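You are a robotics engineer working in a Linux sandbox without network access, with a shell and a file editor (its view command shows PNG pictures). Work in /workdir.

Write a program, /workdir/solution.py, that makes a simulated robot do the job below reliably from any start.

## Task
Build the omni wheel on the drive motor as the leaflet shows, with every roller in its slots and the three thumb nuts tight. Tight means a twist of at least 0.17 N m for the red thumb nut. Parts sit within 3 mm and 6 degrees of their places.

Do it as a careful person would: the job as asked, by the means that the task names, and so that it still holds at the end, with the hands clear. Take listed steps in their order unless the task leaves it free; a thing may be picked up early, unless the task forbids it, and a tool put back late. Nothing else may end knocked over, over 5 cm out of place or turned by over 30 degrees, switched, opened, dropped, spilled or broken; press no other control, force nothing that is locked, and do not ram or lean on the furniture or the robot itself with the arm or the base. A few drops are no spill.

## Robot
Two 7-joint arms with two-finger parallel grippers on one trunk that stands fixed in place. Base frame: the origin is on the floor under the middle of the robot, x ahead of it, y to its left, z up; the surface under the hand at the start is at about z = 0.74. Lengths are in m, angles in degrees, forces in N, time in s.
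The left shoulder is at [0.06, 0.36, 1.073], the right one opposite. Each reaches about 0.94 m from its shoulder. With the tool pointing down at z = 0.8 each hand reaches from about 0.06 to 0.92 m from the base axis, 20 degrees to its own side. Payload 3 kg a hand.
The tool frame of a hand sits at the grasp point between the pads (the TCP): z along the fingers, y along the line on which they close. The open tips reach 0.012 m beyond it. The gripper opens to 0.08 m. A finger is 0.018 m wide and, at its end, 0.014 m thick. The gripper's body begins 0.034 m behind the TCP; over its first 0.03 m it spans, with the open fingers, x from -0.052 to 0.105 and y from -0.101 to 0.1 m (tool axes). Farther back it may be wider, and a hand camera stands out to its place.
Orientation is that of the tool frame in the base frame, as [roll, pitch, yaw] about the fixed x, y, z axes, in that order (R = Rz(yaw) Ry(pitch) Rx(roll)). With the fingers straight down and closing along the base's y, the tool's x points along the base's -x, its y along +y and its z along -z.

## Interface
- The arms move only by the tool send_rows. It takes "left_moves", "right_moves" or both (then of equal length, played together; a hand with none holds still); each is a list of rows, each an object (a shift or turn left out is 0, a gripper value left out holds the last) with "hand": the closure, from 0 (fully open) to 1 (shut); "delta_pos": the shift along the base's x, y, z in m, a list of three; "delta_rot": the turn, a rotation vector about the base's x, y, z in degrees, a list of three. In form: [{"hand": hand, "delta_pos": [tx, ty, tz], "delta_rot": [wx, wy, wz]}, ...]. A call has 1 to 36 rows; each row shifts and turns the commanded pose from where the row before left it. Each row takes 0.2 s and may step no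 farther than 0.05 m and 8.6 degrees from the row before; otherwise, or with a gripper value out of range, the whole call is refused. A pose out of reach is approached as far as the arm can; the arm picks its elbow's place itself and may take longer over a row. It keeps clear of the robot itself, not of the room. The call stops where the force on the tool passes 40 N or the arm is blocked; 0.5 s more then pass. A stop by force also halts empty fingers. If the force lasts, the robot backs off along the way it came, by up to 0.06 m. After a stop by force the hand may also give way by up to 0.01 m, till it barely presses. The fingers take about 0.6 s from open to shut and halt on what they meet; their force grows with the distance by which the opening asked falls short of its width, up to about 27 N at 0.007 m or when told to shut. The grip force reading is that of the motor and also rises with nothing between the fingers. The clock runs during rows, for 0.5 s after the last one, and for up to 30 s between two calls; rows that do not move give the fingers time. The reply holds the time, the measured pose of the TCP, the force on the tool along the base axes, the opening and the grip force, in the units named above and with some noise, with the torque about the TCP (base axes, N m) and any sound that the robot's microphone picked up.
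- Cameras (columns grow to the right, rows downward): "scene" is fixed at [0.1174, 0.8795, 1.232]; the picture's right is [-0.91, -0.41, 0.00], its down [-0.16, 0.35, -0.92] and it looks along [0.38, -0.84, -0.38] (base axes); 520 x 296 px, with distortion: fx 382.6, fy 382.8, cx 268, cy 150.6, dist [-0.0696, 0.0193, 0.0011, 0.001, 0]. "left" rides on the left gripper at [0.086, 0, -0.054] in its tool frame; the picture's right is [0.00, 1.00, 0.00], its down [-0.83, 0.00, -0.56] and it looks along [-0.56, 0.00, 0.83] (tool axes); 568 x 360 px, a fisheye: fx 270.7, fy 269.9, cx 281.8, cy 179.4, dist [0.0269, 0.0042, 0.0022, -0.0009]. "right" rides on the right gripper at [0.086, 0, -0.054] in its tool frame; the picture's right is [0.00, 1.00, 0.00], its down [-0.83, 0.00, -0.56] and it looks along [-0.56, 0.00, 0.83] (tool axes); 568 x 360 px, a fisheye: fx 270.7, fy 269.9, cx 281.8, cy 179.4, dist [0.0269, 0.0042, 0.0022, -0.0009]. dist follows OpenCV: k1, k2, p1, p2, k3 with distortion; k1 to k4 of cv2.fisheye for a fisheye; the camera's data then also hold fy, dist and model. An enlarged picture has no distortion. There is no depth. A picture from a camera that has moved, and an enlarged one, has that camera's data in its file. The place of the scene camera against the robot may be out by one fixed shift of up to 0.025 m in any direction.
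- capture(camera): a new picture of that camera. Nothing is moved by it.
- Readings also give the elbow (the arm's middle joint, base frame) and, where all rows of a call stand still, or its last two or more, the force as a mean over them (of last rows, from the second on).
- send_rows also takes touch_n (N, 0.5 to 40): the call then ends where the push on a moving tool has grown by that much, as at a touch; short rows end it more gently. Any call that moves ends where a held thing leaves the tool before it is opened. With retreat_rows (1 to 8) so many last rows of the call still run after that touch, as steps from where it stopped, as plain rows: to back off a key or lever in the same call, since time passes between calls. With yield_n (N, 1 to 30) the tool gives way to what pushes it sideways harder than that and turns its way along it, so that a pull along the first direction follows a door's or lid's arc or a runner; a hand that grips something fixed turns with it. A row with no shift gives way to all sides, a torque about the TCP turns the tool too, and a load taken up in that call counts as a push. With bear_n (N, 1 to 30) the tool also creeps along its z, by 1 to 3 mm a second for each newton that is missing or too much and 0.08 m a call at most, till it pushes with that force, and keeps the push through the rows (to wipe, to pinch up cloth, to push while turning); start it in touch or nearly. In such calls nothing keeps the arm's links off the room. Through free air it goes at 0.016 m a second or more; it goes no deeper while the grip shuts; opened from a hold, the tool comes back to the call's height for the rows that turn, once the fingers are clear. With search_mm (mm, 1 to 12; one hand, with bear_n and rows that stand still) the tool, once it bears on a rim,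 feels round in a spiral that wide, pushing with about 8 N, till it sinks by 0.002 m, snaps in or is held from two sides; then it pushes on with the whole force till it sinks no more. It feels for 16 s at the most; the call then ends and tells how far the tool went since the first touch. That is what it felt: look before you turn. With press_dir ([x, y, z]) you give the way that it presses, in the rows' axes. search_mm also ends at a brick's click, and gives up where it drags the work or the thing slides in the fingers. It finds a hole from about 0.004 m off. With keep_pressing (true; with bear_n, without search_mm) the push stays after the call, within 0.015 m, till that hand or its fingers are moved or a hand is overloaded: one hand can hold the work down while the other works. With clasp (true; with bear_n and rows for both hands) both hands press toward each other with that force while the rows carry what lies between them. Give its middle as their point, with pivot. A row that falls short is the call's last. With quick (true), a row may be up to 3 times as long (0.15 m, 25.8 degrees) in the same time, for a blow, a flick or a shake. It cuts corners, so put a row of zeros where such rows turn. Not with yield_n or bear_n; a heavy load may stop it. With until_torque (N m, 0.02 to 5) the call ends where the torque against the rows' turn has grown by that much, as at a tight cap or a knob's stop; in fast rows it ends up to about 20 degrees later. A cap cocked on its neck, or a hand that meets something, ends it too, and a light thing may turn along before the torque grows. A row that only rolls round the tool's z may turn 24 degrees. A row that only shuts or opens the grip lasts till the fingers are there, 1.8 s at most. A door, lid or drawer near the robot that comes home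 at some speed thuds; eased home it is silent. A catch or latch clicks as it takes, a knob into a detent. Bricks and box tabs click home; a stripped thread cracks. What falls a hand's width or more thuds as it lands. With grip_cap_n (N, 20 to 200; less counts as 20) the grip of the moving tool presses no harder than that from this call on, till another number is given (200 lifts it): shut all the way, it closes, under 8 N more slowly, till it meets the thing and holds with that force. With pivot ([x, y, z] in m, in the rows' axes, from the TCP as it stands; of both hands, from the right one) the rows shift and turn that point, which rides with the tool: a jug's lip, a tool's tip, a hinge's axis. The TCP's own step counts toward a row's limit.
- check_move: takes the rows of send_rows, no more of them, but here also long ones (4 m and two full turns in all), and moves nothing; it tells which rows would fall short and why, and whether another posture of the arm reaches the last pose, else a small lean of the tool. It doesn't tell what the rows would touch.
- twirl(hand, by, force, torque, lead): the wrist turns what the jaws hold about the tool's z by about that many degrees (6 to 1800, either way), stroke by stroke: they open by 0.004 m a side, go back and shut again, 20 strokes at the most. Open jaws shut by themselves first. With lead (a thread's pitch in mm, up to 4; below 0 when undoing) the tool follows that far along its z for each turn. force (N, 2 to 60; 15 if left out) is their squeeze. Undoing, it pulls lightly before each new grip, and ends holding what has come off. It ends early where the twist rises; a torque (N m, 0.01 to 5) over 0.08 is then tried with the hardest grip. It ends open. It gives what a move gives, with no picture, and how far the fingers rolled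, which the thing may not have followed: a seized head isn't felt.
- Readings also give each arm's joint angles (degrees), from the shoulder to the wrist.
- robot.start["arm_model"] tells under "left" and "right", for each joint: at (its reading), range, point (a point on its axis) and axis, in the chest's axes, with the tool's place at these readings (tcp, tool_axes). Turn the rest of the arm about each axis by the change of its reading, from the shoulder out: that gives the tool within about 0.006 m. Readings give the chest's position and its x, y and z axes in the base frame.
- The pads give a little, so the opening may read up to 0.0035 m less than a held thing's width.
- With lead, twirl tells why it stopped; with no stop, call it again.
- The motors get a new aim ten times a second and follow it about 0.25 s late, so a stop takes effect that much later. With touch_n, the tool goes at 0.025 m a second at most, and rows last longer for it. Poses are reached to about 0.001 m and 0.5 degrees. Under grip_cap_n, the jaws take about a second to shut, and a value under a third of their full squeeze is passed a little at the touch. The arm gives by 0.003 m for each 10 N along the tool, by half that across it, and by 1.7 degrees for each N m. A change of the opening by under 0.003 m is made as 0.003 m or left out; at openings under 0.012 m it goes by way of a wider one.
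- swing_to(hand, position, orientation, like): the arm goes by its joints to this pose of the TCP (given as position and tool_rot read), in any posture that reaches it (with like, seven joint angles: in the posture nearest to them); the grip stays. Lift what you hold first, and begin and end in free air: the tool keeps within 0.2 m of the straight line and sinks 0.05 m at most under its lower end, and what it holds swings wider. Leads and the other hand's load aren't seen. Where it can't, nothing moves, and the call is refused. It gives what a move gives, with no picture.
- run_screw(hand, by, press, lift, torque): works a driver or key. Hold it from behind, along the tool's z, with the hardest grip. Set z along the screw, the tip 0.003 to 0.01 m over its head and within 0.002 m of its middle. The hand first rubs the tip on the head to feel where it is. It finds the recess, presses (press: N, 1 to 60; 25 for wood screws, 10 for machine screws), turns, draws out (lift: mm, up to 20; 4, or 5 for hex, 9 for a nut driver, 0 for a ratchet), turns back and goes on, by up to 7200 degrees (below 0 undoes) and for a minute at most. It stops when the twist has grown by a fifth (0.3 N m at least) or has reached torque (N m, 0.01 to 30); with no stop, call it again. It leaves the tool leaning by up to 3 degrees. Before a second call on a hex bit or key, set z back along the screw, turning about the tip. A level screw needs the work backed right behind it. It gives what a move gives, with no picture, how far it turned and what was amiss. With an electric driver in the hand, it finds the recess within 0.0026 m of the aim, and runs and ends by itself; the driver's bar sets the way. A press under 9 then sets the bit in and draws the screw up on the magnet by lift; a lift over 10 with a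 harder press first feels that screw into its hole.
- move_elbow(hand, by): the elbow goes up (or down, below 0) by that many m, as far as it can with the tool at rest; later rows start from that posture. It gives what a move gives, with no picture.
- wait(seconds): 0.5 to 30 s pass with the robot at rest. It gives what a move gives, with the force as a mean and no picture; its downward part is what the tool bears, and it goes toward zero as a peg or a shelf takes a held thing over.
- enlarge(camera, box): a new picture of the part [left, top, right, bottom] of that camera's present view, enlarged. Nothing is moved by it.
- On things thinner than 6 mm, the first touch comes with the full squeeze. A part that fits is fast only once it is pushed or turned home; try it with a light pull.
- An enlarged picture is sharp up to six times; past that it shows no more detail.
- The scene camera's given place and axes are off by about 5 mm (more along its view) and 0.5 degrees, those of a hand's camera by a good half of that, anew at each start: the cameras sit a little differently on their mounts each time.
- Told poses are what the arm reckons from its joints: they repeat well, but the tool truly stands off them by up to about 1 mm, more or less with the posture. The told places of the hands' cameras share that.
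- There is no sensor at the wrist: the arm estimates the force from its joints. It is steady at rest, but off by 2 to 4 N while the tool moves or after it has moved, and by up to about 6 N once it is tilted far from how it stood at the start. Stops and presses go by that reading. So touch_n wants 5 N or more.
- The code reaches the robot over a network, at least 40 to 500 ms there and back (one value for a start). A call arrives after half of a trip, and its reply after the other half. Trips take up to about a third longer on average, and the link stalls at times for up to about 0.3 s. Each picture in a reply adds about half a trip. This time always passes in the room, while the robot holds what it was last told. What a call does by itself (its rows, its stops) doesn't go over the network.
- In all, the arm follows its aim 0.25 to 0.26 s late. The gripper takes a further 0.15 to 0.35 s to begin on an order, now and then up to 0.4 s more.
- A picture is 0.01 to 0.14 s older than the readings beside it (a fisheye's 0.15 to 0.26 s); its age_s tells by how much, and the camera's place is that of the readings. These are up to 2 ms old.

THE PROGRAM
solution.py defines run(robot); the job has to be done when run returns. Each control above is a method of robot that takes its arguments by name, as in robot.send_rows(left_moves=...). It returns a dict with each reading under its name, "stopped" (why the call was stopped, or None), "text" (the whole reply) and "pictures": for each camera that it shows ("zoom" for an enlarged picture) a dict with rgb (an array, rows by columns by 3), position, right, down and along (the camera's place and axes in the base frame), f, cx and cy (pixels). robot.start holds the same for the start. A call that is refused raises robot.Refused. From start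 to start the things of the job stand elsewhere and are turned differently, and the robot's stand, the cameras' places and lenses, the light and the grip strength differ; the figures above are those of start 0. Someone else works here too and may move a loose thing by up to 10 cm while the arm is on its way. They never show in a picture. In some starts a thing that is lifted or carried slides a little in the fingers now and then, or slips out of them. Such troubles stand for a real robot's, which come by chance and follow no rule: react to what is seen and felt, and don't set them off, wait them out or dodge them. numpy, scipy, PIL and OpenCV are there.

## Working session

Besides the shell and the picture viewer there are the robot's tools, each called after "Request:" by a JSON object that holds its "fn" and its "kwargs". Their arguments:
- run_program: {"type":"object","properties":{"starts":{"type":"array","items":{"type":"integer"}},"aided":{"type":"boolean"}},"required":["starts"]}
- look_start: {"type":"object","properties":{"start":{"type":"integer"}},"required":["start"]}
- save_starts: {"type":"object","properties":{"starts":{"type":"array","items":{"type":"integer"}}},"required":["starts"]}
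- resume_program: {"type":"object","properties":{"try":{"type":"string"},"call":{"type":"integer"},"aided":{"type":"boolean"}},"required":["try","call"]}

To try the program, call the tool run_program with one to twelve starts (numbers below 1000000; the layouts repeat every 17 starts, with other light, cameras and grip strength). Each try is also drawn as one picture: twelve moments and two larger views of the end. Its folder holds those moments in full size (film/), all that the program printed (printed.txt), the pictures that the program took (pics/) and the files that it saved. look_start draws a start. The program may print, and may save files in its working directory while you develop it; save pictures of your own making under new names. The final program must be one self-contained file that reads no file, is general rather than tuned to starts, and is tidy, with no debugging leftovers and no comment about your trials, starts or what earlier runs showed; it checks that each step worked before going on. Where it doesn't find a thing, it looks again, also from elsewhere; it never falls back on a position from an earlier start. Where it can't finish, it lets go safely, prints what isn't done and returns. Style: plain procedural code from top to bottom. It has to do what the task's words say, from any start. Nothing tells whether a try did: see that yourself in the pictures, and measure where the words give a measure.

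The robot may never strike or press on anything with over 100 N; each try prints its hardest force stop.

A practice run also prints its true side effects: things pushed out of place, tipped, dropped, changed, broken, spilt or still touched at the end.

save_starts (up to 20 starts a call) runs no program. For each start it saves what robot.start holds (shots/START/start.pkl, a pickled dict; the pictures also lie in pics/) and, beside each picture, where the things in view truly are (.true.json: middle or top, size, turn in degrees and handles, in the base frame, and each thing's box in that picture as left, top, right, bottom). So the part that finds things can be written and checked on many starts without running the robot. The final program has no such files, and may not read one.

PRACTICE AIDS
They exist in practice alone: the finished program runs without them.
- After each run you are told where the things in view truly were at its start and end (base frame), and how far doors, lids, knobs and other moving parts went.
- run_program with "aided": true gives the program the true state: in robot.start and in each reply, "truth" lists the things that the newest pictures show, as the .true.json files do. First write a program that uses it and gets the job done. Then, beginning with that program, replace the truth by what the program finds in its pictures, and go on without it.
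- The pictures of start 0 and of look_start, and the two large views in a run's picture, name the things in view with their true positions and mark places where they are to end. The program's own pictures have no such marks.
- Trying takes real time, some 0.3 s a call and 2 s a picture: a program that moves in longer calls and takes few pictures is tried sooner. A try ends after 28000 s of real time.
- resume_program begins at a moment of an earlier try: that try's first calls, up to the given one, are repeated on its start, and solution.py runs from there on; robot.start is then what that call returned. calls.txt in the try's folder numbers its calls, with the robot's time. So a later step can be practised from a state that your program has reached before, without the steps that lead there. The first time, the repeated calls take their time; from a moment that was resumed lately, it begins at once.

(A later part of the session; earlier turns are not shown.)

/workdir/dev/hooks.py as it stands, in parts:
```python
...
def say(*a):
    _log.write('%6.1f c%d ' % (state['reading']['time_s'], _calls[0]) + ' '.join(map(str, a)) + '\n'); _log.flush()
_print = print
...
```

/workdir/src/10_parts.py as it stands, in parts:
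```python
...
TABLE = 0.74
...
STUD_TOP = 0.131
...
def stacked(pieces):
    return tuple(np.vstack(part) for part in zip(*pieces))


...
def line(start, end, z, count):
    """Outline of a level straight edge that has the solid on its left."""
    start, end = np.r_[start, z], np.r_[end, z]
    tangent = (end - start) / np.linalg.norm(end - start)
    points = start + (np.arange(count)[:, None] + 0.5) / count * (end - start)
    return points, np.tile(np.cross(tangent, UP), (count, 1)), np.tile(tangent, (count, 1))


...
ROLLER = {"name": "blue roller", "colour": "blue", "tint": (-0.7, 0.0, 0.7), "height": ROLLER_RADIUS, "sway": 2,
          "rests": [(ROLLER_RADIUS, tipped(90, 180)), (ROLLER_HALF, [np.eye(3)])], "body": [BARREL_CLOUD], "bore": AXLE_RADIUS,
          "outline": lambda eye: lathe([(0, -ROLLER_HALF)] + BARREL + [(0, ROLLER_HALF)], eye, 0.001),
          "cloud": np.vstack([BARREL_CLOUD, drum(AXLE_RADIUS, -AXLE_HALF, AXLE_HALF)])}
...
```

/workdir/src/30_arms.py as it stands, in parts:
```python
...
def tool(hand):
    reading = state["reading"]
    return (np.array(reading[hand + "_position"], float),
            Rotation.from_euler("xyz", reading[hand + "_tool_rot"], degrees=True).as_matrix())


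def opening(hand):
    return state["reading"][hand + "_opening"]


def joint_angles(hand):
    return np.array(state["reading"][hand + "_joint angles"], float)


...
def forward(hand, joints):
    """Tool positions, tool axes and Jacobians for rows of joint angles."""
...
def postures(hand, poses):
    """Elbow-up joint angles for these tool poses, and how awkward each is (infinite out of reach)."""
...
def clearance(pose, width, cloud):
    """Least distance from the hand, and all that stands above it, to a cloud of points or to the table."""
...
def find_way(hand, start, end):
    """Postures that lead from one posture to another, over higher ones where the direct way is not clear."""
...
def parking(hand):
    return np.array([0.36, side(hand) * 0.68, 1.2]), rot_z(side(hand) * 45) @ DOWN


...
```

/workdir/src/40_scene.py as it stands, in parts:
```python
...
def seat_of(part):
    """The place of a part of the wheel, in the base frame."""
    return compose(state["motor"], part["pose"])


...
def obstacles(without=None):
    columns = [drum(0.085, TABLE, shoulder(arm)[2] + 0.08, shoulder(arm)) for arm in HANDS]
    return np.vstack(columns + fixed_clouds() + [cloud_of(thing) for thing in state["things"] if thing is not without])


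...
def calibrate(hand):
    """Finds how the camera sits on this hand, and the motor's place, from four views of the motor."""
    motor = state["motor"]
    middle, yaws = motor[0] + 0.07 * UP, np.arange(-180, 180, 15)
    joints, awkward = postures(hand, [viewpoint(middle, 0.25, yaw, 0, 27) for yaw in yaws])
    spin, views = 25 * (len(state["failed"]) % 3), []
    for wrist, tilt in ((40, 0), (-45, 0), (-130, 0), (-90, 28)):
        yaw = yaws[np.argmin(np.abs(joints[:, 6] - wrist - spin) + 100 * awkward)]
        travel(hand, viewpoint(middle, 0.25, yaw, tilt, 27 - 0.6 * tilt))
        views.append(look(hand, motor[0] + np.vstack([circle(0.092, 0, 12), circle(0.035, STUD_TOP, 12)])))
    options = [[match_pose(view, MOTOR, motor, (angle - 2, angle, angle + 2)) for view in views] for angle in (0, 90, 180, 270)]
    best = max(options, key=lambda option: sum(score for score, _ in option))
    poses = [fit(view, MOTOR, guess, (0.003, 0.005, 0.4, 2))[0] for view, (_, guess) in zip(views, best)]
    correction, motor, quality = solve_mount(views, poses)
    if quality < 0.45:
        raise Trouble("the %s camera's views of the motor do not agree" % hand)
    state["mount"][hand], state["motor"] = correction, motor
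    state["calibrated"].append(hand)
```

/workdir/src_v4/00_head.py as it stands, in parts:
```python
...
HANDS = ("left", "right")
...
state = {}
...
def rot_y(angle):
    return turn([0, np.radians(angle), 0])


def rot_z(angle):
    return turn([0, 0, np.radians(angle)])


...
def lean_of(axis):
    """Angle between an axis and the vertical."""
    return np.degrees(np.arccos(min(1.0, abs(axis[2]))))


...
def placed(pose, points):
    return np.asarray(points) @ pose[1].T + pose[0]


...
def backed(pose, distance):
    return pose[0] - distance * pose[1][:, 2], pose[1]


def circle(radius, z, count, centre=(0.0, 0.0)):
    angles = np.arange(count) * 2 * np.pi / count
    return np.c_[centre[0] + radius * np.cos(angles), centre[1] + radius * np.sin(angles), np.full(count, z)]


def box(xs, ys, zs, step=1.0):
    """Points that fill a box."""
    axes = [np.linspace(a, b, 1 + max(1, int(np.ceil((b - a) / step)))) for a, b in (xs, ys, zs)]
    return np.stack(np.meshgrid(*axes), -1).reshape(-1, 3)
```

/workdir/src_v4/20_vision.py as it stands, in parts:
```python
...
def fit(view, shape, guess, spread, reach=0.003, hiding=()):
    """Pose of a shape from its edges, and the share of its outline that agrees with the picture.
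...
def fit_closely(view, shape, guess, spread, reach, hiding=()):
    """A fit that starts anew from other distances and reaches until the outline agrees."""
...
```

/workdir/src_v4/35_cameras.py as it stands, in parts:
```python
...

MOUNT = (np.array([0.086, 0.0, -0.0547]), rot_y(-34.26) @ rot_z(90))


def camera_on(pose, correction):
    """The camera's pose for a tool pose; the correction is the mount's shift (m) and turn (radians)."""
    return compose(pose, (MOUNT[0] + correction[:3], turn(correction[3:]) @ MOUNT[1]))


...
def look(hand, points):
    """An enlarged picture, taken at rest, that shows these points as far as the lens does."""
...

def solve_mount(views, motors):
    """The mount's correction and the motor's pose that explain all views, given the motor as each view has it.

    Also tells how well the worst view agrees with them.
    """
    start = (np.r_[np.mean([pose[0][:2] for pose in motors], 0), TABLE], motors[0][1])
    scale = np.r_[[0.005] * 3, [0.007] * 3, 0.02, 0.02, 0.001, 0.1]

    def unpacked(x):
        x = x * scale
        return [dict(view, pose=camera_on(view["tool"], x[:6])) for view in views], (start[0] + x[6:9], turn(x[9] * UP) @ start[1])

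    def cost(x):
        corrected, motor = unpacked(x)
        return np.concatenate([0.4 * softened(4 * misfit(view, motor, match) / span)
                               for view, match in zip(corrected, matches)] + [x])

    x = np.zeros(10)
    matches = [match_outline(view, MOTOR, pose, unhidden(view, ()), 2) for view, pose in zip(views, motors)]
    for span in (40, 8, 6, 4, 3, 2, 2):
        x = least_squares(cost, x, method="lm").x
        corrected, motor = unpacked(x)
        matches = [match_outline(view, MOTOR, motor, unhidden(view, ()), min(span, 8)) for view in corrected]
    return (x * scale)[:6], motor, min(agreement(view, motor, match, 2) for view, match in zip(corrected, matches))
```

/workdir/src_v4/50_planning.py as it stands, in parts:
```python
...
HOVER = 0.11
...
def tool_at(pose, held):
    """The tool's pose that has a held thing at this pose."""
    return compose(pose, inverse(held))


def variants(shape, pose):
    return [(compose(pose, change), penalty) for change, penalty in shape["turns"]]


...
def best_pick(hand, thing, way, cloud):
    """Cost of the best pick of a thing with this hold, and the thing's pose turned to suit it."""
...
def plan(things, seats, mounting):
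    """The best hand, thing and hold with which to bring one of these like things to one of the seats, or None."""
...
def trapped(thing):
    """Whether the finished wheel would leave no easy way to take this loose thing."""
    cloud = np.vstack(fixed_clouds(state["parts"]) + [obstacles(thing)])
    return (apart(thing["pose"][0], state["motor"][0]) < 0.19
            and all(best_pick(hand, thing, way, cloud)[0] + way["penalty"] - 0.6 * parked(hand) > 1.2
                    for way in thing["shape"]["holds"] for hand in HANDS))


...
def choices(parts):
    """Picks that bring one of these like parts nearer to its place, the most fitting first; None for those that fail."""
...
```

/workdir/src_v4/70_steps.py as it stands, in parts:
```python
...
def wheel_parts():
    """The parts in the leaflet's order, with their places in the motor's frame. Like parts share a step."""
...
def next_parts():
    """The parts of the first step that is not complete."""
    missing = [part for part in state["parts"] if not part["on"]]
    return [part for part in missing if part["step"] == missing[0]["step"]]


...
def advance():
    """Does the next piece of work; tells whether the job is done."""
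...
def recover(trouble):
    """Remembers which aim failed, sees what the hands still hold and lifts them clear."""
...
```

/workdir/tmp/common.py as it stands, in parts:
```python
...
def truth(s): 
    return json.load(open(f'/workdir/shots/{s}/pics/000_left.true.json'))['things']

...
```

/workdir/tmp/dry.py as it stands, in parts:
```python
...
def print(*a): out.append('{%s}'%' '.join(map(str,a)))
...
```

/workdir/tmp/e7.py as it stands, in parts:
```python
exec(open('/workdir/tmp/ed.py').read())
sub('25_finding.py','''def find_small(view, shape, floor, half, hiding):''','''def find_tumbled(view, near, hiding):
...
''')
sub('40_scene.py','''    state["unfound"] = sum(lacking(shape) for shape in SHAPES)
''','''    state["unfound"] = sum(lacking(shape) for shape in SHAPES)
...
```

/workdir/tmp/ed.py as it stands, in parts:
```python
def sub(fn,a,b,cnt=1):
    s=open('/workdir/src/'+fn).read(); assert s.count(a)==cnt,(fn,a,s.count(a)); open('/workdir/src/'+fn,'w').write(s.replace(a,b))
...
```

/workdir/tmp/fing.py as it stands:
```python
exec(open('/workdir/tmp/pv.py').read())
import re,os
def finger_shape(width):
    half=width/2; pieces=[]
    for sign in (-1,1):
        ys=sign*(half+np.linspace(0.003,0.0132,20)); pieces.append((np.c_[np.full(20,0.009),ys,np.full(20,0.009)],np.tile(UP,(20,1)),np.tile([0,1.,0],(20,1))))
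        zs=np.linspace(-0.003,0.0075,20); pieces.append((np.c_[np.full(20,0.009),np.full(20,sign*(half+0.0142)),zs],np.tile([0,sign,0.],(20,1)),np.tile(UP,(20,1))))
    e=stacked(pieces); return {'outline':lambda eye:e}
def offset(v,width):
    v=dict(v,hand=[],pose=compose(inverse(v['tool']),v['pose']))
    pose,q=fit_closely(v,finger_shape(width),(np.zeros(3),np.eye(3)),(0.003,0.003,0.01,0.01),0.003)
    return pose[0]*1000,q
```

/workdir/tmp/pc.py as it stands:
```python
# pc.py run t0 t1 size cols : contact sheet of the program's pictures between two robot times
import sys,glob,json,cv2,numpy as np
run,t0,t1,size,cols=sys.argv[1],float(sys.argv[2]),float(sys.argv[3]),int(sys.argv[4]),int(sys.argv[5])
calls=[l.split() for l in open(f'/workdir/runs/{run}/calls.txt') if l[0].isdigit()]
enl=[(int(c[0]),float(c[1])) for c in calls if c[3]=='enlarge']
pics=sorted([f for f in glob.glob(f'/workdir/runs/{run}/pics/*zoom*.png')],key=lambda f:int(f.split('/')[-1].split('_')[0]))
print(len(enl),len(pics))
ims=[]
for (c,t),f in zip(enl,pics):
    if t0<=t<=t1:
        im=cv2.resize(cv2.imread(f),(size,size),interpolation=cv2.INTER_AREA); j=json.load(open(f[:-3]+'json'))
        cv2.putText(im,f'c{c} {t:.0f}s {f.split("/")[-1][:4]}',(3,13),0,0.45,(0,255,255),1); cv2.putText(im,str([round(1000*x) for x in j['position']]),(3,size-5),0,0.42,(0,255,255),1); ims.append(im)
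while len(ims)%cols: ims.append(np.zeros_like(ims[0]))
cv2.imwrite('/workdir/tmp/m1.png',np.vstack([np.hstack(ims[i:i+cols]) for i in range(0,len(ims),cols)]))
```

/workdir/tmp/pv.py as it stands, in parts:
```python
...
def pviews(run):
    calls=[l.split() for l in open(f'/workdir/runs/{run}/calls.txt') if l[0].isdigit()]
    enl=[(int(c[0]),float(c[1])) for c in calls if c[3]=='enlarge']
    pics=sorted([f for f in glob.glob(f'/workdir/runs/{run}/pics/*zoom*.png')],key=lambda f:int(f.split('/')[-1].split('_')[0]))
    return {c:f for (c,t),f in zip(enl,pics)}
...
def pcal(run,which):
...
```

```bash
cd /workdir && cat tmp/dry.py; cat dev/hooks.py; cat mk.sh
```

```text
import sys,time,pickle,json,os
os.makedirs('/workdir/tmp/junk/%s'%sys.argv[1],exist_ok=True); os.chdir('/workdir/tmp/junk/%s'%sys.argv[1])
import glob
exec(compile(''.join(open(f).read() for f in sorted(glob.glob('/workdir/src/*.py'))),'sol','exec'))
np.set_printoptions(precision=2,suppress=True)
class Mock:
    Refused=RuntimeError
    def __init__(s,n):
        s.start=pickle.load(open(f'/workdir/shots/{n}/start.pkl','rb')); s.r=dict(s.start,stopped=None); s.swings=0
    def setp(s,h,p,R):
        j,a=postures(h,[(p,R)]); s.r[h+'_position']=p; s.r[h+'_tool_rot']=Rotation.from_matrix(R).as_euler('xyz',degrees=True); s.r[h+'_joint angles']=j[0]
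    def send_rows(s,**k):
        for h in HANDS:
            if h+'_moves' in k:
                p,R=tool(h)
                for row in k[h+'_moves']:
                    p=p+row.get('delta_pos',0); R=Rotation.from_rotvec(row.get('delta_rot',[0,0,0]),degrees=True).as_matrix()@R
                    if 'hand' in row: s.r[h+'_opening']=0.08*(1-row['hand']) or W[0]
                s.setp(h,p,R)
        return dict(s.r,stopped='t' if 'until_torque' in k else None)
    def swing_to(s,hand,position,orientation,like):
        s.swings+=1; s.setp(hand,np.array(position),Rotation.from_euler('xyz',orientation,degrees=True).as_matrix()); return dict(s.r)
W=[0]; out=[]
def look(hand,points): return dict(tool=tool(hand))
def fit_closely(view,shape,guess,*a):
    if shape is NUT and sys._getframe(1).f_code.co_name=='grip_nut': W[0]=0.0235; return (np.r_[guess[0][:2],max(0.8765,guess[0][2]-0.002)],guess[1]),1.0
    return guess,1.0
def inspect(view,part): return (True,seat_of(part)) if part['on'] or any(on_wheel(t['pose']) for t in loose(part['shape'])) else (False,None)
_pick=pick
def pick(c):
    W[0]=c['way']['width']; g=tool_at(c['pose'],c['way']['held'])
    out.append(('' if c['tries']>0 else 'PINCH' if c['tries'] else '[aside %d]'%(1000*apart(c['pose'][0],state['motor'][0])))+c['thing']['shape']['colour'][:2]+c['hand'][0].upper()+'%.1f/%.0f'%(c['cost'],lean_of(g[1][:,2]))); _pick(c)
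_print=print
def print(*a): out.append('{%s}'%' '.join(map(str,a)))
def find_motor_and_leaflet(): pass
def calibrate(hand):
    global V
    V=[]; C=pickle.load(open('/workdir/tmp/cal.pkl','rb'))
    for n in (2,0,1):
        d=pickle.load(open(f'/workdir/runs/009_start{S}/v{n:03d}.pkl','rb')); d['image']=d['image'].astype(np.float32); h=d['side']
        d['pose']=camera_on(d['tool'],C[S,h][0]); V.append(d)
    state['leaflet']=find_leaflet(V[0]); state['motor']=C[S,hand][1]; state['calibrated'].append(hand)
def search():
    if not state['bare']:
        for v in V: take_note(v); note_bare_table(v)
    state["unfound"] = sum(lacking(shape) for shape in SHAPES); out.append('(search %d bare %d)'%(state['unfound'],len(state['bare'])))
for S in map(int,sys.argv[1:]):
    t=time.time(); out=[]; m=Mock(S); run(m); _print(S,'%.0fs swings %d'%(time.time()-t,m.swings),' '.join(out)[:900],flush=True)


import pickle as _pk, os as _os, base64 as _b64, zlib as _z, time as _t
np.set_printoptions(precision=1, suppress=True, linewidth=200)
_n = [0]; _calls = [0]; _log = open('log.txt', 'w')
def say(*a):
    _log.write('%6.1f c%d ' % (state['reading']['time_s'], _calls[0]) + ' '.join(map(str, a)) + '\n'); _log.flush()
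_print = print
def print(*a):
    say('TROUBLE' if not a[0].startswith('The wheel') else '', *a)
    if a[0].startswith('Not done'): _print('Not done')
def _wrap(name):
    def deco(f):
        old = globals()[name]
        globals()[name] = lambda *a, **k: f(old, *a, **k)
    return deco
def _rel(p, q):
    return '%s mm %s deg' % ((p[0] - q[0]) * 1000, Rotation.from_matrix(p[1] @ q[1].T).as_rotvec(degrees=True))
@_wrap('look')
def _(old, hand, points):
    v = old(hand, points); _calls[0] += 1
    d = dict(v); d['image'] = np.clip(np.round(v['image']), 0, 255).astype(np.uint8); d['side'] = hand; d['time'] = state['reading']['time_s']
    d['opening'] = opening(hand); d['mount'] = state['mount'][hand].copy(); d['points'] = np.asarray(points); d['state'] = _snap(False)
    d['image'] = cv2.imencode('.jpg', d['image'], [cv2.IMWRITE_JPEG_QUALITY, 97, cv2.IMWRITE_JPEG_SAMPLING_FACTOR, cv2.IMWRITE_JPEG_SAMPLING_FACTOR_444])[1]
    d['hand'] = []
    _pk.dump(d, open('v%03d.pkl' % _n[0], 'wb')); v['n'] = _n[0]; _n[0] += 1
    return v
@_wrap('command')
def _(old, name, **k):
    r = old(name, **k)
    _calls[0] += 1
    extra = ' / '.join(l for l in r['text'].split('\n') if not l.startswith(('left', 'right', 'chest', 'time_s', 'stopped')))
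    if (r['stopped'] and 'until_torque' not in k and 'touch_n' not in k) or extra.strip() or (r['stopped'] and 'touch_n' in k and 'changed by' not in r['stopped']):
        say('  !', name, (r['stopped'] or '')[:200], '|', extra[:200])
    return r
@_wrap('fit_closely')
def _(old, view, shape, guess, *a, **k):
    p, q = old(view, shape, guess, *a, **k)
    say('  fit v%s %s q=%.2f' % (view.get('n'), shape['name'], q), _rel(p, guess))
    _pk.dump((shape['name'], guess, p, q), open('f%03d.pkl' % view.get('n'), 'ab'))
    return p, q
@_wrap('take_note')
def _(old, view):
    old(view)
    say('note v%d' % view['n'], 'lacking', [(s['colour'], lacking(s)) for s in SHAPES if lacking(s)], 'loose', len(state['things']))
@_wrap('feel')
def _(old, hand, pose, *a, **k):
    r = old(hand, pose, *a, **k); say('  feel', 'TOUCH' if r else '', _rel(tool(hand), pose), 'F', state['reading'][hand + '_wrist_force']); return r
@_wrap('set_fingers')
def _(old, hand, w):
    r = old(hand, w)
    if w == 0: say('  shut', r, state['reading'][hand + '_gripper_force'], state['reading'][hand + '_wrist_force'])
    return r
@_wrap('pick')
def _(old, c):
    g = tool_at(c['pose'], c['way']['held'])
    say('PICK' if c['tries'] > 0 else 'PICK-ASIDE', c['thing']['shape']['name'], c['hand'], 'cost %.2f' % c['cost'], c['pose'][0] * 1000, 'd %.0f' % (1000 * apart(c['pose'][0], state['motor'][0])), 'lean %.0f yaw %.0f' % (lean_of(g[1][:, 2]), heading(-g[1][:, 0])), 'w', c['way']['width'], postures(c['hand'], [g])[0][0].round())
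    return old(c)
@_wrap('lower')
def _(old, hand, seat, entry):
    try: old(hand, seat, entry)
    finally: l = state['load'][hand]; say('  lowered', 'load-seat', _rel(compose(tool(hand), l['held']), seat), 'held', _rel(l['held'], l['way']['held']))
@_wrap('roll')
def _(old, hand, angle, *a, **k):
    q = joint_angles(hand)[6]; r = old(hand, angle, *a, **k)
    if k: say('  roll', angle, k, 'STOP' if r else 'free', 'turned %.0f' % abs(joint_angles(hand)[6] - q))
    return r
@_wrap('grip_nut')
def _(old, hand, nut):
    old(hand, nut); say('  nut z %.1f' % (1000 * nut['pose'][0][2]), hand, joint_angles(hand).round())
@_wrap('calibrate')
def _(old, h):
    old(h); say('CAL', h, state['mount'][h][:3] * 1000, np.degrees(state['mount'][h][3:]), state['motor'][0] * 1000, '%.1f' % heading(state['motor'][1][:, 0]))
for _name in ('wiggle', 'press_home', 'check_wheel', 'seat_plate', 'tighten', 'set_aside', 'search', 'withdraw'):
    def _f(old, *a, _name=_name, **k):
        say(_name.upper()); return old(*a, **k)
    _wrap(_name)(_f)
@_wrap('advance')
def _(old):
    _pk.dump(_snap(), open('c%04d.pkl' % _calls[0], 'wb'))
    r = old()
    if r: say('DONE', state['motor'][0] * 1000, '%.1f' % heading(state['motor'][1][:, 0]))
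    return r
@_wrap('run')
def _(old, robot):
    try:
        if 'BLOB' in globals(): restore(robot, BLOB, CALLS); build(); withdraw()
        else: old(robot)
    except Exception:
        import traceback; say('CRASH', traceback.format_exc()); _print('crash')
_SH = {s['name']: s for s in SHAPES}
def _conv(x, to):
    if isinstance(x, dict):
        if to and x.get('name') in _SH and 'outline' in x: return '@' + x['name']
        return {k: _conv(v, to) for k, v in x.items()}
    if isinstance(x, list): return [_conv(v, to) for v in x]
    if not to and isinstance(x, str) and x.startswith('@'): return _SH[x[1:]]
    return x
def _snap(full=True):
    s = _conv({k: v for k, v in state.items() if k not in ('robot', 'reading') and (full or k != 'bare')}, True)
    if full:
        st = state['robot'].start
        s['_start'] = {k: st[k] for k in ('arm_model', 'chest position', 'chest axes')}
        s['_start']['pictures'] = {h: dict(st['pictures'][h], rgb=np.zeros(st['pictures'][h]['rgb'].shape[:2] + (0,))) for h in HANDS}
        s['_reading'] = {k: v for k, v in state['reading'].items() if k not in ('pictures', 'truth')}
    return s
def restore(robot, blob, calls):
    s = _conv(_pk.loads(_z.decompress(_b64.b64decode(blob))), False); s.pop('_reading')
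    reading = dict(robot.start); robot.start.update(s.pop('_start')); _calls[0] = calls
    state.update(s, robot=robot, reading=reading); state.setdefault('idle', 0)
    command('wait', seconds=0.5)
#!/bin/sh
cd /workdir; cat src/*.py "$@" > solution.py; python3 -m py_compile solution.py && rm -rf __pycache__ && wc -l solution.py
```

```bash
cd /workdir && cat > tmp/r110b.py <<'E'
exec(open('/workdir/tmp/pv.py').read())
leaflet,motor=pickle.load(open('/workdir/tmp/l110.pkl','rb'))
class R: start=pickle.load(open('/workdir/shots/8/start.pkl','rb'))
rd=dict(R.start)
state.update(robot=R,reading=rd,leaflet=leaflet,motor=(np.array([0.416,0.115,0.74]),motor[1]),parts=wheel_parts(),things=[],bare=[],load={h:None for h in HANDS},failed=[])
for p in state['parts'][:13]: p['on']=True
def setp(h,p,Rm):
    j,a=postures(h,[(p,Rm)]); rd[h+'_position']=p; rd[h+'_tool_rot']=Rotation.from_matrix(Rm).as_euler('xyz',degrees=True); rd[h+'_joint angles']=j[0]; rd[h+'_opening']=0.046
setp('left',*parking('left')); setp('right',np.array([0.4501,0.1702,0.9469]),Rotation.from_euler('xyz',[179.3,-0.2,-123.2],degrees=True).as_matrix())
print(joint_angles('right'),clearance(tool('right'),0.046,obstacles()))
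for t in truth(8):
    if 'roller' in t['name'] : print(t)
E
python3 tmp/r110b.py | cut -c1-250
```

```text
[ 53.5   26.49   0.   100.46   0.86  53.3   -3.8 ] 0.07066072232026885
{'name': 'blue roller', 'centre': [0.306, -0.147, 0.752], 'size': [0.054, 0.024, 0.025], 'yaw': 3.0, 'tilt': 0, 'foot_top_z': [0.74, 0.765], 'box': [16, 10, 47, 54]}
{'name': 'blue roller', 'centre': [0.318, -0.325, 0.752], 'size': [0.054, 0.024, 0.025], 'yaw': 119.0, 'tilt': 0, 'foot_top_z': [0.74, 0.765], 'box': [-26, 46, -8, 73]}
{'name': 'blue roller', 'centre': [0.308, -0.256, 0.752], 'size': [0.054, 0.024, 0.025], 'yaw': 169.0, 'tilt': 0, 'foot_top_z': [0.74, 0.765], 'box': [-14, 27, 12, 67]}
{'name': 'blue roller', 'centre': [0.278, -0.051, 0.752], 'size': [0.054, 0.024, 0.025], 'yaw': -94.0, 'tilt': 0, 'foot_top_z': [0.74, 0.765], 'box': [49, -11, 83, 16]}
{'name': 'blue roller', 'centre': [0.425, -0.237, 0.758], 'size': [0.054, 0.024, 0.025], 'yaw': 125.0, 'tilt': 0, 'foot_top_z': [0.746, 0.771], 'box': [8, 90, 24, 113]}
{'name': 'blue roller', 'centre': [0.647, -0.271, 0.752], 'size': [0.054, 0.024, 0.025], 'yaw': -100.0, 'tilt': 0, 'foot_top_z': [0.74, 0.765], 'box': [38, 185, 54, 196]}
{'name': 'blue roller', 'centre': [0.53, 0.054, 0.752], 'size': [0.054, 0.024, 0.025], 'yaw': -5.0, 'tilt': 0, 'foot_top_z': [0.74, 0.765], 'box': [135, 123, 152, 153]}
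{'name': 'blue roller', 'centre': [0.228, -0.143, 0.752], 'size': [0.054, 0.024, 0.025], 'yaw': 5.0, 'tilt': 0, 'foot_top_z': [0.74, 0.765], 'box': [6, -37, 46, 15]}
{'name': 'blue roller', 'centre': [0.507, -0.083, 0.758], 'size': [0.054, 0.024, 0.025], 'yaw': 151.0, 'tilt': 13, 'foot_top_z': [0.743, 0.773], 'box': [72, 118, 87, 145]}
{'name': 'blue roller', 'centre': [0.335, 0.007, 0.752], 'size': [0.054, 0.024, 0.025], 'yaw': 9.0, 'tilt': 0, 'foot_top_z': [0.74, 0.765], 'box': [81, 7, 114, 50]}
```

```bash
cd /workdir && cat >> tmp/r110b.py <<'E'
state['things']=[{'shape':ROLLER,'pose':(np.array([0.647,-0.271,0.7525]),rot_z(-100)@rot_y(90))},{'shape':ROLLER,'pose':(np.array([0.53,0.054,0.7525]),rot_z(-5)@rot_y(90))}]
for k in range(6):
    c=next(filter(None,choices(next_parts())),None)
    hov=backed(tool_at(c['pose'],c['way']['held']),HOVER)
    j=postures(c['hand'],[hov])[0][0]
    print(c['hand'],c['cost'],hov[0]*1000,Rotation.from_matrix(hov[1]).as_euler('xyz',degrees=True),j,'clr',clearance(hov,0.046,obstacles()))
    try: print(len(find_way(c['hand'],joint_angles(c['hand']),j)))
    except Trouble as t:
        print(t); start,end=joint_angles(c['hand']),j
        for back in (0,8,16,28):
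            higher = [0, -back, 0, -back / 2, 0, back / 2, 0]
            shares = (0.25, 0.75) if back or abs(end[0] - start[0]) > 60 else ()
            way = [start] + [start + share * (end - start) + higher for share in shares] + [end]
            for a,b in zip(way,way[1:]):
                ps,fs,_=forward(c['hand'],a+np.linspace(0,1,20)[1:-1,None]*(b-a))
                cl=[clearance(p,0.046,obstacles()) for p in zip(ps,fs)]; i=np.argmin(cl); print('  ',back,'%.3f'%cl[i],i,ps[i])
    state['failed'].append((c['hand'],hov))
E
python3 tmp/r110b.py | cut -c1-250 | tail -n +12
```

```text
right 2.610491306574657 [ 709.14 -281.96  861.79] [180. -30. 170.] [ 4.57 52.65  0.   66.54  7.24 90.01 12.7 ] clr 0.023847456493748042
the right arm has no clear way
   0 -0.021 15 [ 0.7  -0.2   0.87]
   8 0.075 0 [0.46 0.17 0.95]
   8 0.029 17 [ 0.71 -0.13  1.  ]
   8 -0.021 10 [ 0.72 -0.22  0.92]
   16 0.082 0 [0.46 0.17 0.96]
   16 0.118 17 [ 0.71 -0.13  1.13]
   16 -0.018 13 [ 0.72 -0.24  0.93]
   28 0.091 0 [0.46 0.17 0.97]
   28 0.302 17 [ 0.67 -0.14  1.31]
   28 -0.014 14 [ 0.73 -0.25  0.95]
right 2.776365879760035 [ 709.14 -281.96  861.79] [180.  30. -10.] [   4.57   52.67    0.     66.51    7.23   90.02 -167.31] clr 0.02384745649374803
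the right arm has no clear way
   0 -0.021 11 [ 0.67 -0.09  0.89]
   8 0.075 0 [0.46 0.17 0.95]
   8 0.015 17 [ 0.71 -0.13  1.  ]
   8 -0.021 7 [ 0.72 -0.2   0.94]
   16 0.081 0 [0.46 0.17 0.96]
   16 0.116 17 [ 0.71 -0.13  1.13]
   16 -0.014 11 [ 0.73 -0.23  0.96]
   28 0.091 0 [0.46 0.17 0.97]
   28 0.307 17 [ 0.67 -0.14  1.31]
   28 -0.010 14 [ 0.73 -0.25  0.95]
right 3.610491306574657 [ 709.14 -281.96  861.79] [180. -30. 170.] [ 4.57 52.65  0.   66.54  7.24 90.01 12.7 ] clr 0.023847456493748042
the right arm has no clear way
   0 -0.021 15 [ 0.7  -0.2   0.87]
   8 0.075 0 [0.46 0.17 0.95]
   8 0.029 17 [ 0.71 -0.13  1.  ]
   8 -0.021 10 [ 0.72 -0.22  0.92]
   16 0.082 0 [0.46 0.17 0.96]
   16 0.118 17 [ 0.71 -0.13  1.13]
   16 -0.018 13 [ 0.72 -0.24  0.93]
   28 0.091 0 [0.46 0.17 0.97]
   28 0.302 17 [ 0.67 -0.14  1.31]
   28 -0.014 14 [ 0.73 -0.25  0.95]
right 3.776365879760035 [ 709.14 -281.96  861.79] [180.  30. -10.] [   4.57   52.67    0.     66.51    7.23   90.02 -167.31] clr 0.02384745649374803
the right arm has no clear way
   0 -0.021 11 [ 0.67 -0.09  0.89]
   8 0.075 0 [0.46 0.17 0.95]
   8 0.015 17 [ 0.71 -0.13  1.  ]
   8 -0.021 7 [ 0.72 -0.2   0.94]
   16 0.081 0 [0.46 0.17 0.96]
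   16 0.116 17 [ 0.71 -0.13  1.13]
   16 -0.014 11 [ 0.73 -0.23  0.96]
   28 0.091 0 [0.46 0.17 0.97]
   28 0.307 17 [ 0.67 -0.14  1.31]
   28 -0.010 14 [ 0.73 -0.25  0.95]
right 4.610491306574657 [ 709.14 -281.96  861.79] [180. -30. 170.] [ 4.57 52.65  0.   66.54  7.24 90.01 12.7 ] clr 0.023847456493748042
the right arm has no clear way
   0 -0.021 15 [ 0.7  -0.2   0.87]
   8 0.075 0 [0.46 0.17 0.95]
   8 0.029 17 [ 0.71 -0.13  1.  ]
   8 -0.021 10 [ 0.72 -0.22  0.92]
   16 0.082 0 [0.46 0.17 0.96]
   16 0.118 17 [ 0.71 -0.13  1.13]
   16 -0.018 13 [ 0.72 -0.24  0.93]
   28 0.091 0 [0.46 0.17 0.97]
   28 0.302 17 [ 0.67 -0.14  1.31]
   28 -0.014 14 [ 0.73 -0.25  0.95]
right 4.776365879760035 [ 709.14 -281.96  861.79] [180.  30. -10.] [   4.57   52.67    0.     66.51    7.23   90.02 -167.31] clr 0.02384745649374803
the right arm has no clear way
   0 -0.021 11 [ 0.67 -0.09  0.89]
   8 0.075 0 [0.46 0.17 0.95]
   8 0.015 17 [ 0.71 -0.13  1.  ]
   8 -0.021 7 [ 0.72 -0.2   0.94]
   16 0.081 0 [0.46 0.17 0.96]
   16 0.116 17 [ 0.71 -0.13  1.13]
   16 -0.014 11 [ 0.73 -0.23  0.96]
   28 0.091 0 [0.46 0.17 0.97]
   28 0.307 17 [ 0.67 -0.14  1.31]
   28 -0.010 14 [ 0.73 -0.25  0.95]
```

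```bash
cd /workdir && sed -i '/^for k in range(6):/,$d' tmp/r110b.py && cat > tmp/r110c.py <<'E'
exec(open('/workdir/tmp/r110b.py').read())
th=state['things'][1]
for hand in HANDS:
    print(hand,best_pick(hand,th,ROLLER['holds'][0],obstacles(th))[0])
c=plan([th],[seat_of(p) for p in next_parts()],True)
print(c and (c['hand'],c['cost'],lean_of(tool_at(c['pose'],c['way']['held'])[1][:,2])))
print(trapped(th))
E
python3 tmp/r110c.py | tail -4;  python3 tmp/pc.py 030_start110 60 230 300 5
```

```text
left inf
right inf
None
True
87 87
```

View /workdir/tmp/m1.png

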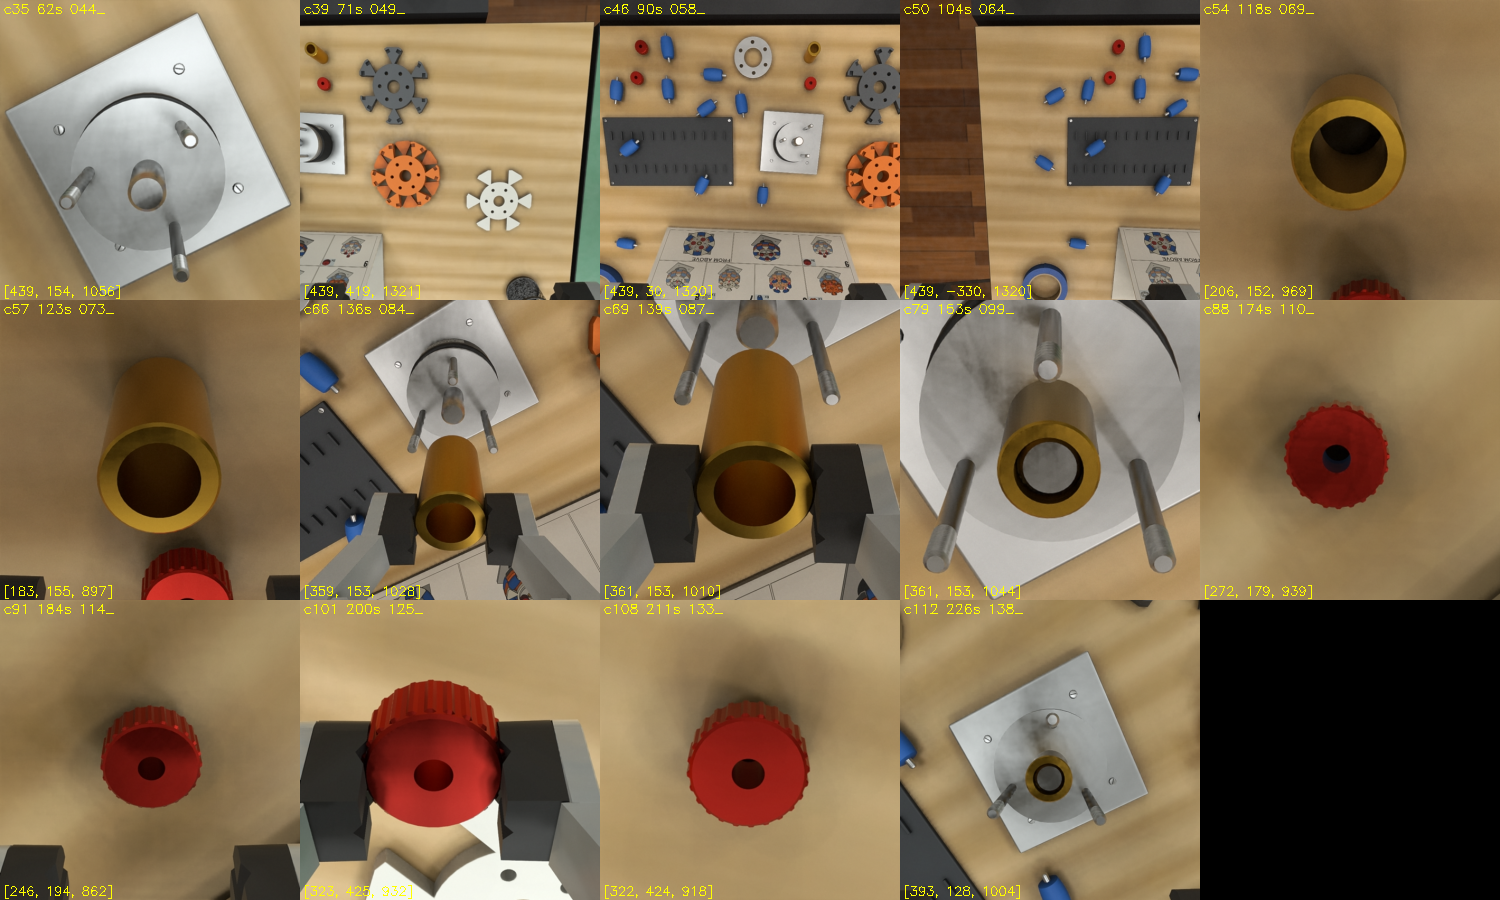

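```bash
cd /workdir && cat > tmp/r110c.py <<'E'
exec(open('/workdir/tmp/r110b.py').read())
state['things']=[{'shape':ROLLER,'pose':(np.array([0.647,-0.271,0.7525]),rot_z(-100)@rot_y(90))},{'shape':ROLLER,'pose':(np.array([0.53,0.054,0.7525]),rot_z(-5)@rot_y(90))}]
th=state['things'][1]
state['bare']=[np.array([x,y,TABLE]) for x in np.arange(.3,.6,.03) for y in np.arange(-.5,-.3,.03)]
for n in (1,2,8,9,13):
    for i,p in enumerate(state['parts']): p['on']=i<n
    print(n,[round(best_pick(hand,th,ROLLER['holds'][0],obstacles(th))[0],2) for hand in HANDS],trapped(th))
    for f in (plan_aside,plan_pinch):
        c=f(th); print('   ',f.__name__,c and (c['hand'],c['cost'],Rotation.from_matrix(tool_at(c['pose'],c['way']['held'])[1]).as_euler('xyz',degrees=True)))
    print('   ',[round(1000*clearance(tool_at(p,ROLLER['holds'][0]['held']),0.046,obstacles(th)),1) for p,_ in variants(ROLLER,th['pose'])])
E
python3 tmp/r110c.py | tail -20; grep -l . runs/*start{8,25,42}/printed.txt | xargs -I{} sh -c 'echo {}; cut -c1-100 {} | uniq -c | tail -3'
```

```text
1 [np.float64(1.06), np.float64(0.51)] True
    plan_aside ('right', np.float64(1.4691504427970965), array([180.,  -0.,  -5.]))
    plan_pinch ('right', np.float64(0.07103981219642311), array([-180.,    0., -165.]))
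    [np.float64(-3.1), np.float64(0.8), np.float64(-5.4), np.float64(9.7), np.float64(-11.7), np.float64(12.9), np.float64(-14.4), np.float64(-3.1), np.float64(-5.4), np.float64(0.8), np.float64(-11.7), np.float64(9.7), np.float64(-14.4), np.float64(12.9)]
2 [inf, inf] True
    plan_aside ('right', np.float64(1.7064458305065133), array([180., -10., 175.]))
    plan_pinch ('right', np.float64(0.3384689369651869), array([-180.,  -12., -165.]))
    [np.float64(-15.1), np.float64(-16.3), np.float64(-16.3), np.float64(-16.0), np.float64(-18.6), np.float64(-6.1), np.float64(-20.3), np.float64(-15.1), np.float64(-16.3), np.float64(-16.3), np.float64(-18.6), np.float64(-16.0), np.float64(-20.3), np.float64(-6.1)]
8 [inf, inf] True
    plan_aside ('right', np.float64(1.7392677919053838), array([180., -20., 175.]))
    plan_pinch ('right', np.float64(0.3384689369651869), array([-180.,  -12., -165.]))
    [np.float64(-18.6), np.float64(-16.3), np.float64(-20.7), np.float64(-16.0), np.float64(-20.9), np.float64(-6.1), np.float64(-20.9), np.float64(-18.6), np.float64(-20.7), np.float64(-16.3), np.float64(-20.9), np.float64(-16.0), np.float64(-20.9), np.float64(-6.1)]
9 [inf, inf] True
    plan_aside None
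    plan_pinch ('right', np.float64(0.3480356047431917), array([180.,  12., -60.]))
    [np.float64(-20.8), np.float64(-20.7), np.float64(-20.7), np.float64(-16.0), np.float64(-20.9), np.float64(-6.1), np.float64(-20.9), np.float64(-20.8), np.float64(-20.7), np.float64(-20.7), np.float64(-20.9), np.float64(-16.0), np.float64(-20.9), np.float64(-6.1)]
13 [inf, inf] True
    plan_aside None
    plan_pinch ('right', np.float64(0.3480356047431917), array([180.,  12., -60.]))
    [np.float64(-20.8), np.float64(-21.0), np.float64(-20.9), np.float64(-16.0), np.float64(-20.9), np.float64(-6.1), np.float64(-20.9), np.float64(-20.8), np.float64(-20.9), np.float64(-21.0), np.float64(-20.9), np.float64(-16.0), np.float64(-20.9), np.float64(-6.1)]
runs/006_start8/printed.txt
      1 swing right [ 0.3269 -0.2117  0.827 ] err mm [-0.   0.2  0.1] [-0.    0.05  0.1 ] [ 16.6   7.7   6.3
      1 swing right [ 0.2679 -0.2117  0.8351] err mm [-0.2 -0.2  0.2] [-0.   -0.15 -0.1 ] [ 32.1 -25.8   5.6
      1 swing right [ 0.2863 -0.2643  0.82  ] err mm [-0.5  0.3  0. ] [-0.25  0.09 -0.15] [  15.    -8.8    
runs/024_start8/printed.txt
      1     _log.write('%6.1f c%d ' % (state['reading']['time_s'], _calls[0]) + ' '.join(map(str, a)) + '\n'
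      1                                ~~~~~~~~~~~~~~~~^^^^^^^^^^
      1 KeyError: 'time_s'
```

```bash
cd /workdir && cat > tmp/fo.py <<'E'
exec(open('/workdir/tmp/fing.py').read())
for S in map(int,sys.argv[1:]):
    run='030_start%d'%S
    fn='/workdir/tmp/m%d.pkl'%S
    if not os.path.exists(fn): pickle.dump(pcal(run,0),open(fn,'wb'))
    M=pickle.load(open(fn,'rb'))
    P=pviews(run); res={'left':[],'right':[]}
    for c,f in sorted(P.items())[12:]:
        j=json.load(open(f[:-3]+'json'))
        hand=None
        for h in HANDS:
            if h in json.dumps(j): hand=h
        if c==sorted(P)[12]: print(j)
        break
E
python3 tmp/fo.py 116; ls runs/030_start116/pics | head -12; cat runs/030_start116/pics/0{0,1}*zoom.json | head -c 1200
```

```text
{'position': [0.2806, -0.1317, 0.9636], 'right': [-0.734, 0.6791, -0.0054], 'down': [0.6083, 0.6611, 0.4392], 'along': [0.3019, 0.3191, -0.8984], 'f': 1453.9, 'cx': 314.3, 'cy': 504.8, 'age_s': 0.207}
000_left.json
000_left.png
000_right.json
000_right.png
000_scene.json
000_scene.png
007_zoom.json
007_zoom.png
011_zoom.json
011_zoom.png
015_zoom.json
015_zoom.png
{"position": [0.4404, 0.0501, 1.3202], "right": [-0.0001, 1.0, 0.0008], "down": [0.9763, -0.0002, 0.2165], "along": [0.2165, 0.0009, -0.9763], "f": 398.5, "cx": 285.8, "cy": 332.6, "age_s": 0.192}{"position": [0.3639, 0.0464, 1.0338], "right": [-0.2544, 0.9671, 0.001], "down": [0.7999, 0.2098, 0.5624], "along": [0.5437, 0.1438, -0.8269], "f": 767.2, "cx": 284.9, "cy": 454.3, "age_s": 0.196}{"position": [0.4734, -0.0385, 1.0334], "right": [-1.0, -0.0002, -0.0002], "down": [-0.0002, 0.8273, 0.5618], "along": [0.0, 0.5618, -0.8273], "f": 741.1, "cx": 286.6, "cy": 451.6, "age_s": 0.203}{"position": [0.5872, 0.0759, 1.0327], "right": [0.0014, -1.0, -0.0014],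 "down": [-0.8272, -0.0019, 0.5619], "along": [-0.5619, 0.0003, -0.8272], "f": 736.6, "cx": 284.9, "cy": 450.5, "age_s": 0.19}
```

```bash
cd /workdir && cat tmp/ed.py && cat > tmp/e1.py <<'E'
exec(open('/workdir/tmp/ed.py').read())
sub('35_cameras.py','''def solve_mount(views, motors):''','''def finger_offset(view, correction):
    """How far from their told place the camera sees the open fingers, in the tool frame, and how well they fit."""
    in_hand = dict(view, pose=camera_on((np.zeros(3), np.eye(3)), correction), hand=[])
    pose, quality = fit_closely(in_hand, OPEN_FINGERS, (np.zeros(3), rot_y(90)), (0.003, 0.003, 0.01, 0.01), 0.003)
    return pose[0], quality


def solve_mount(views, motors):''')
sub('35_cameras.py','''MOUNT = (np.array([0.086, 0.0, -0.0547]), rot_y(-34.26) @ rot_z(90))
''','''MOUNT = (np.array([0.086, 0.0, -0.0547]), rot_y(-34.26) @ rot_z(90))
FINGER_EDGES = stacked([line((x0, sign * y0), (x1, sign * y1), 0.009, 20) for sign in (-1, 1)
                        for x0, y0, x1, y1 in ((-0.009, 0.043, -0.009, 0.0532), (-0.0075, 0.0542, 0.003, 0.0542))])
OPEN_FINGERS = {"outline": lambda eye: FINGER_EDGES}
''')
sub('40_scene.py','''    spin, views = 25 * (len(state["failed"]) % 3), []
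''','''    spin, views, finger_views = 25 * (len(state["failed"]) % 3), [], []
''')
sub('40_scene.py','''circle(0.035, STUD_TOP, 12)])))
''','''circle(0.035, STUD_TOP, 12)])))
        finger_views.append(look(hand, placed(tool(hand), box((0.0, 0.01), (-0.062, 0.062), (-0.01, 0.02)))))
''')
sub('40_scene.py','''    state["mount"][hand], state["motor"] = correction, motor
''','''    offsets = [finger_offset(view, correction) for view in finger_views]
    say('OFF', hand, opening(hand), [(1000 * o, round(q, 2)) for o, q in offsets])
    state["mount"][hand], state["motor"] = correction, motor
''')
E
cp -r src tmp/src_before && python3 tmp/e1.py && cat > dev/calonly.py <<'E'


def build():
    for _ in range(4):
        try:
            if len(state["calibrated"]) < 2: advance()
        except Trouble as trouble:
            recover(trouble)
    _print(open('log.txt').read().count('OFF'))
    return False
def withdraw(): pass
E
./mk.sh dev/hooks.py dev/calonly.py
```

```text
def sub(fn,a,b,cnt=1):
    s=open('/workdir/src/'+fn).read(); assert s.count(a)==cnt,(fn,a,s.count(a)); open('/workdir/src/'+fn,'w').write(s.replace(a,b))
import os; os.chdir('/workdir/src')
1985 solution.py
```

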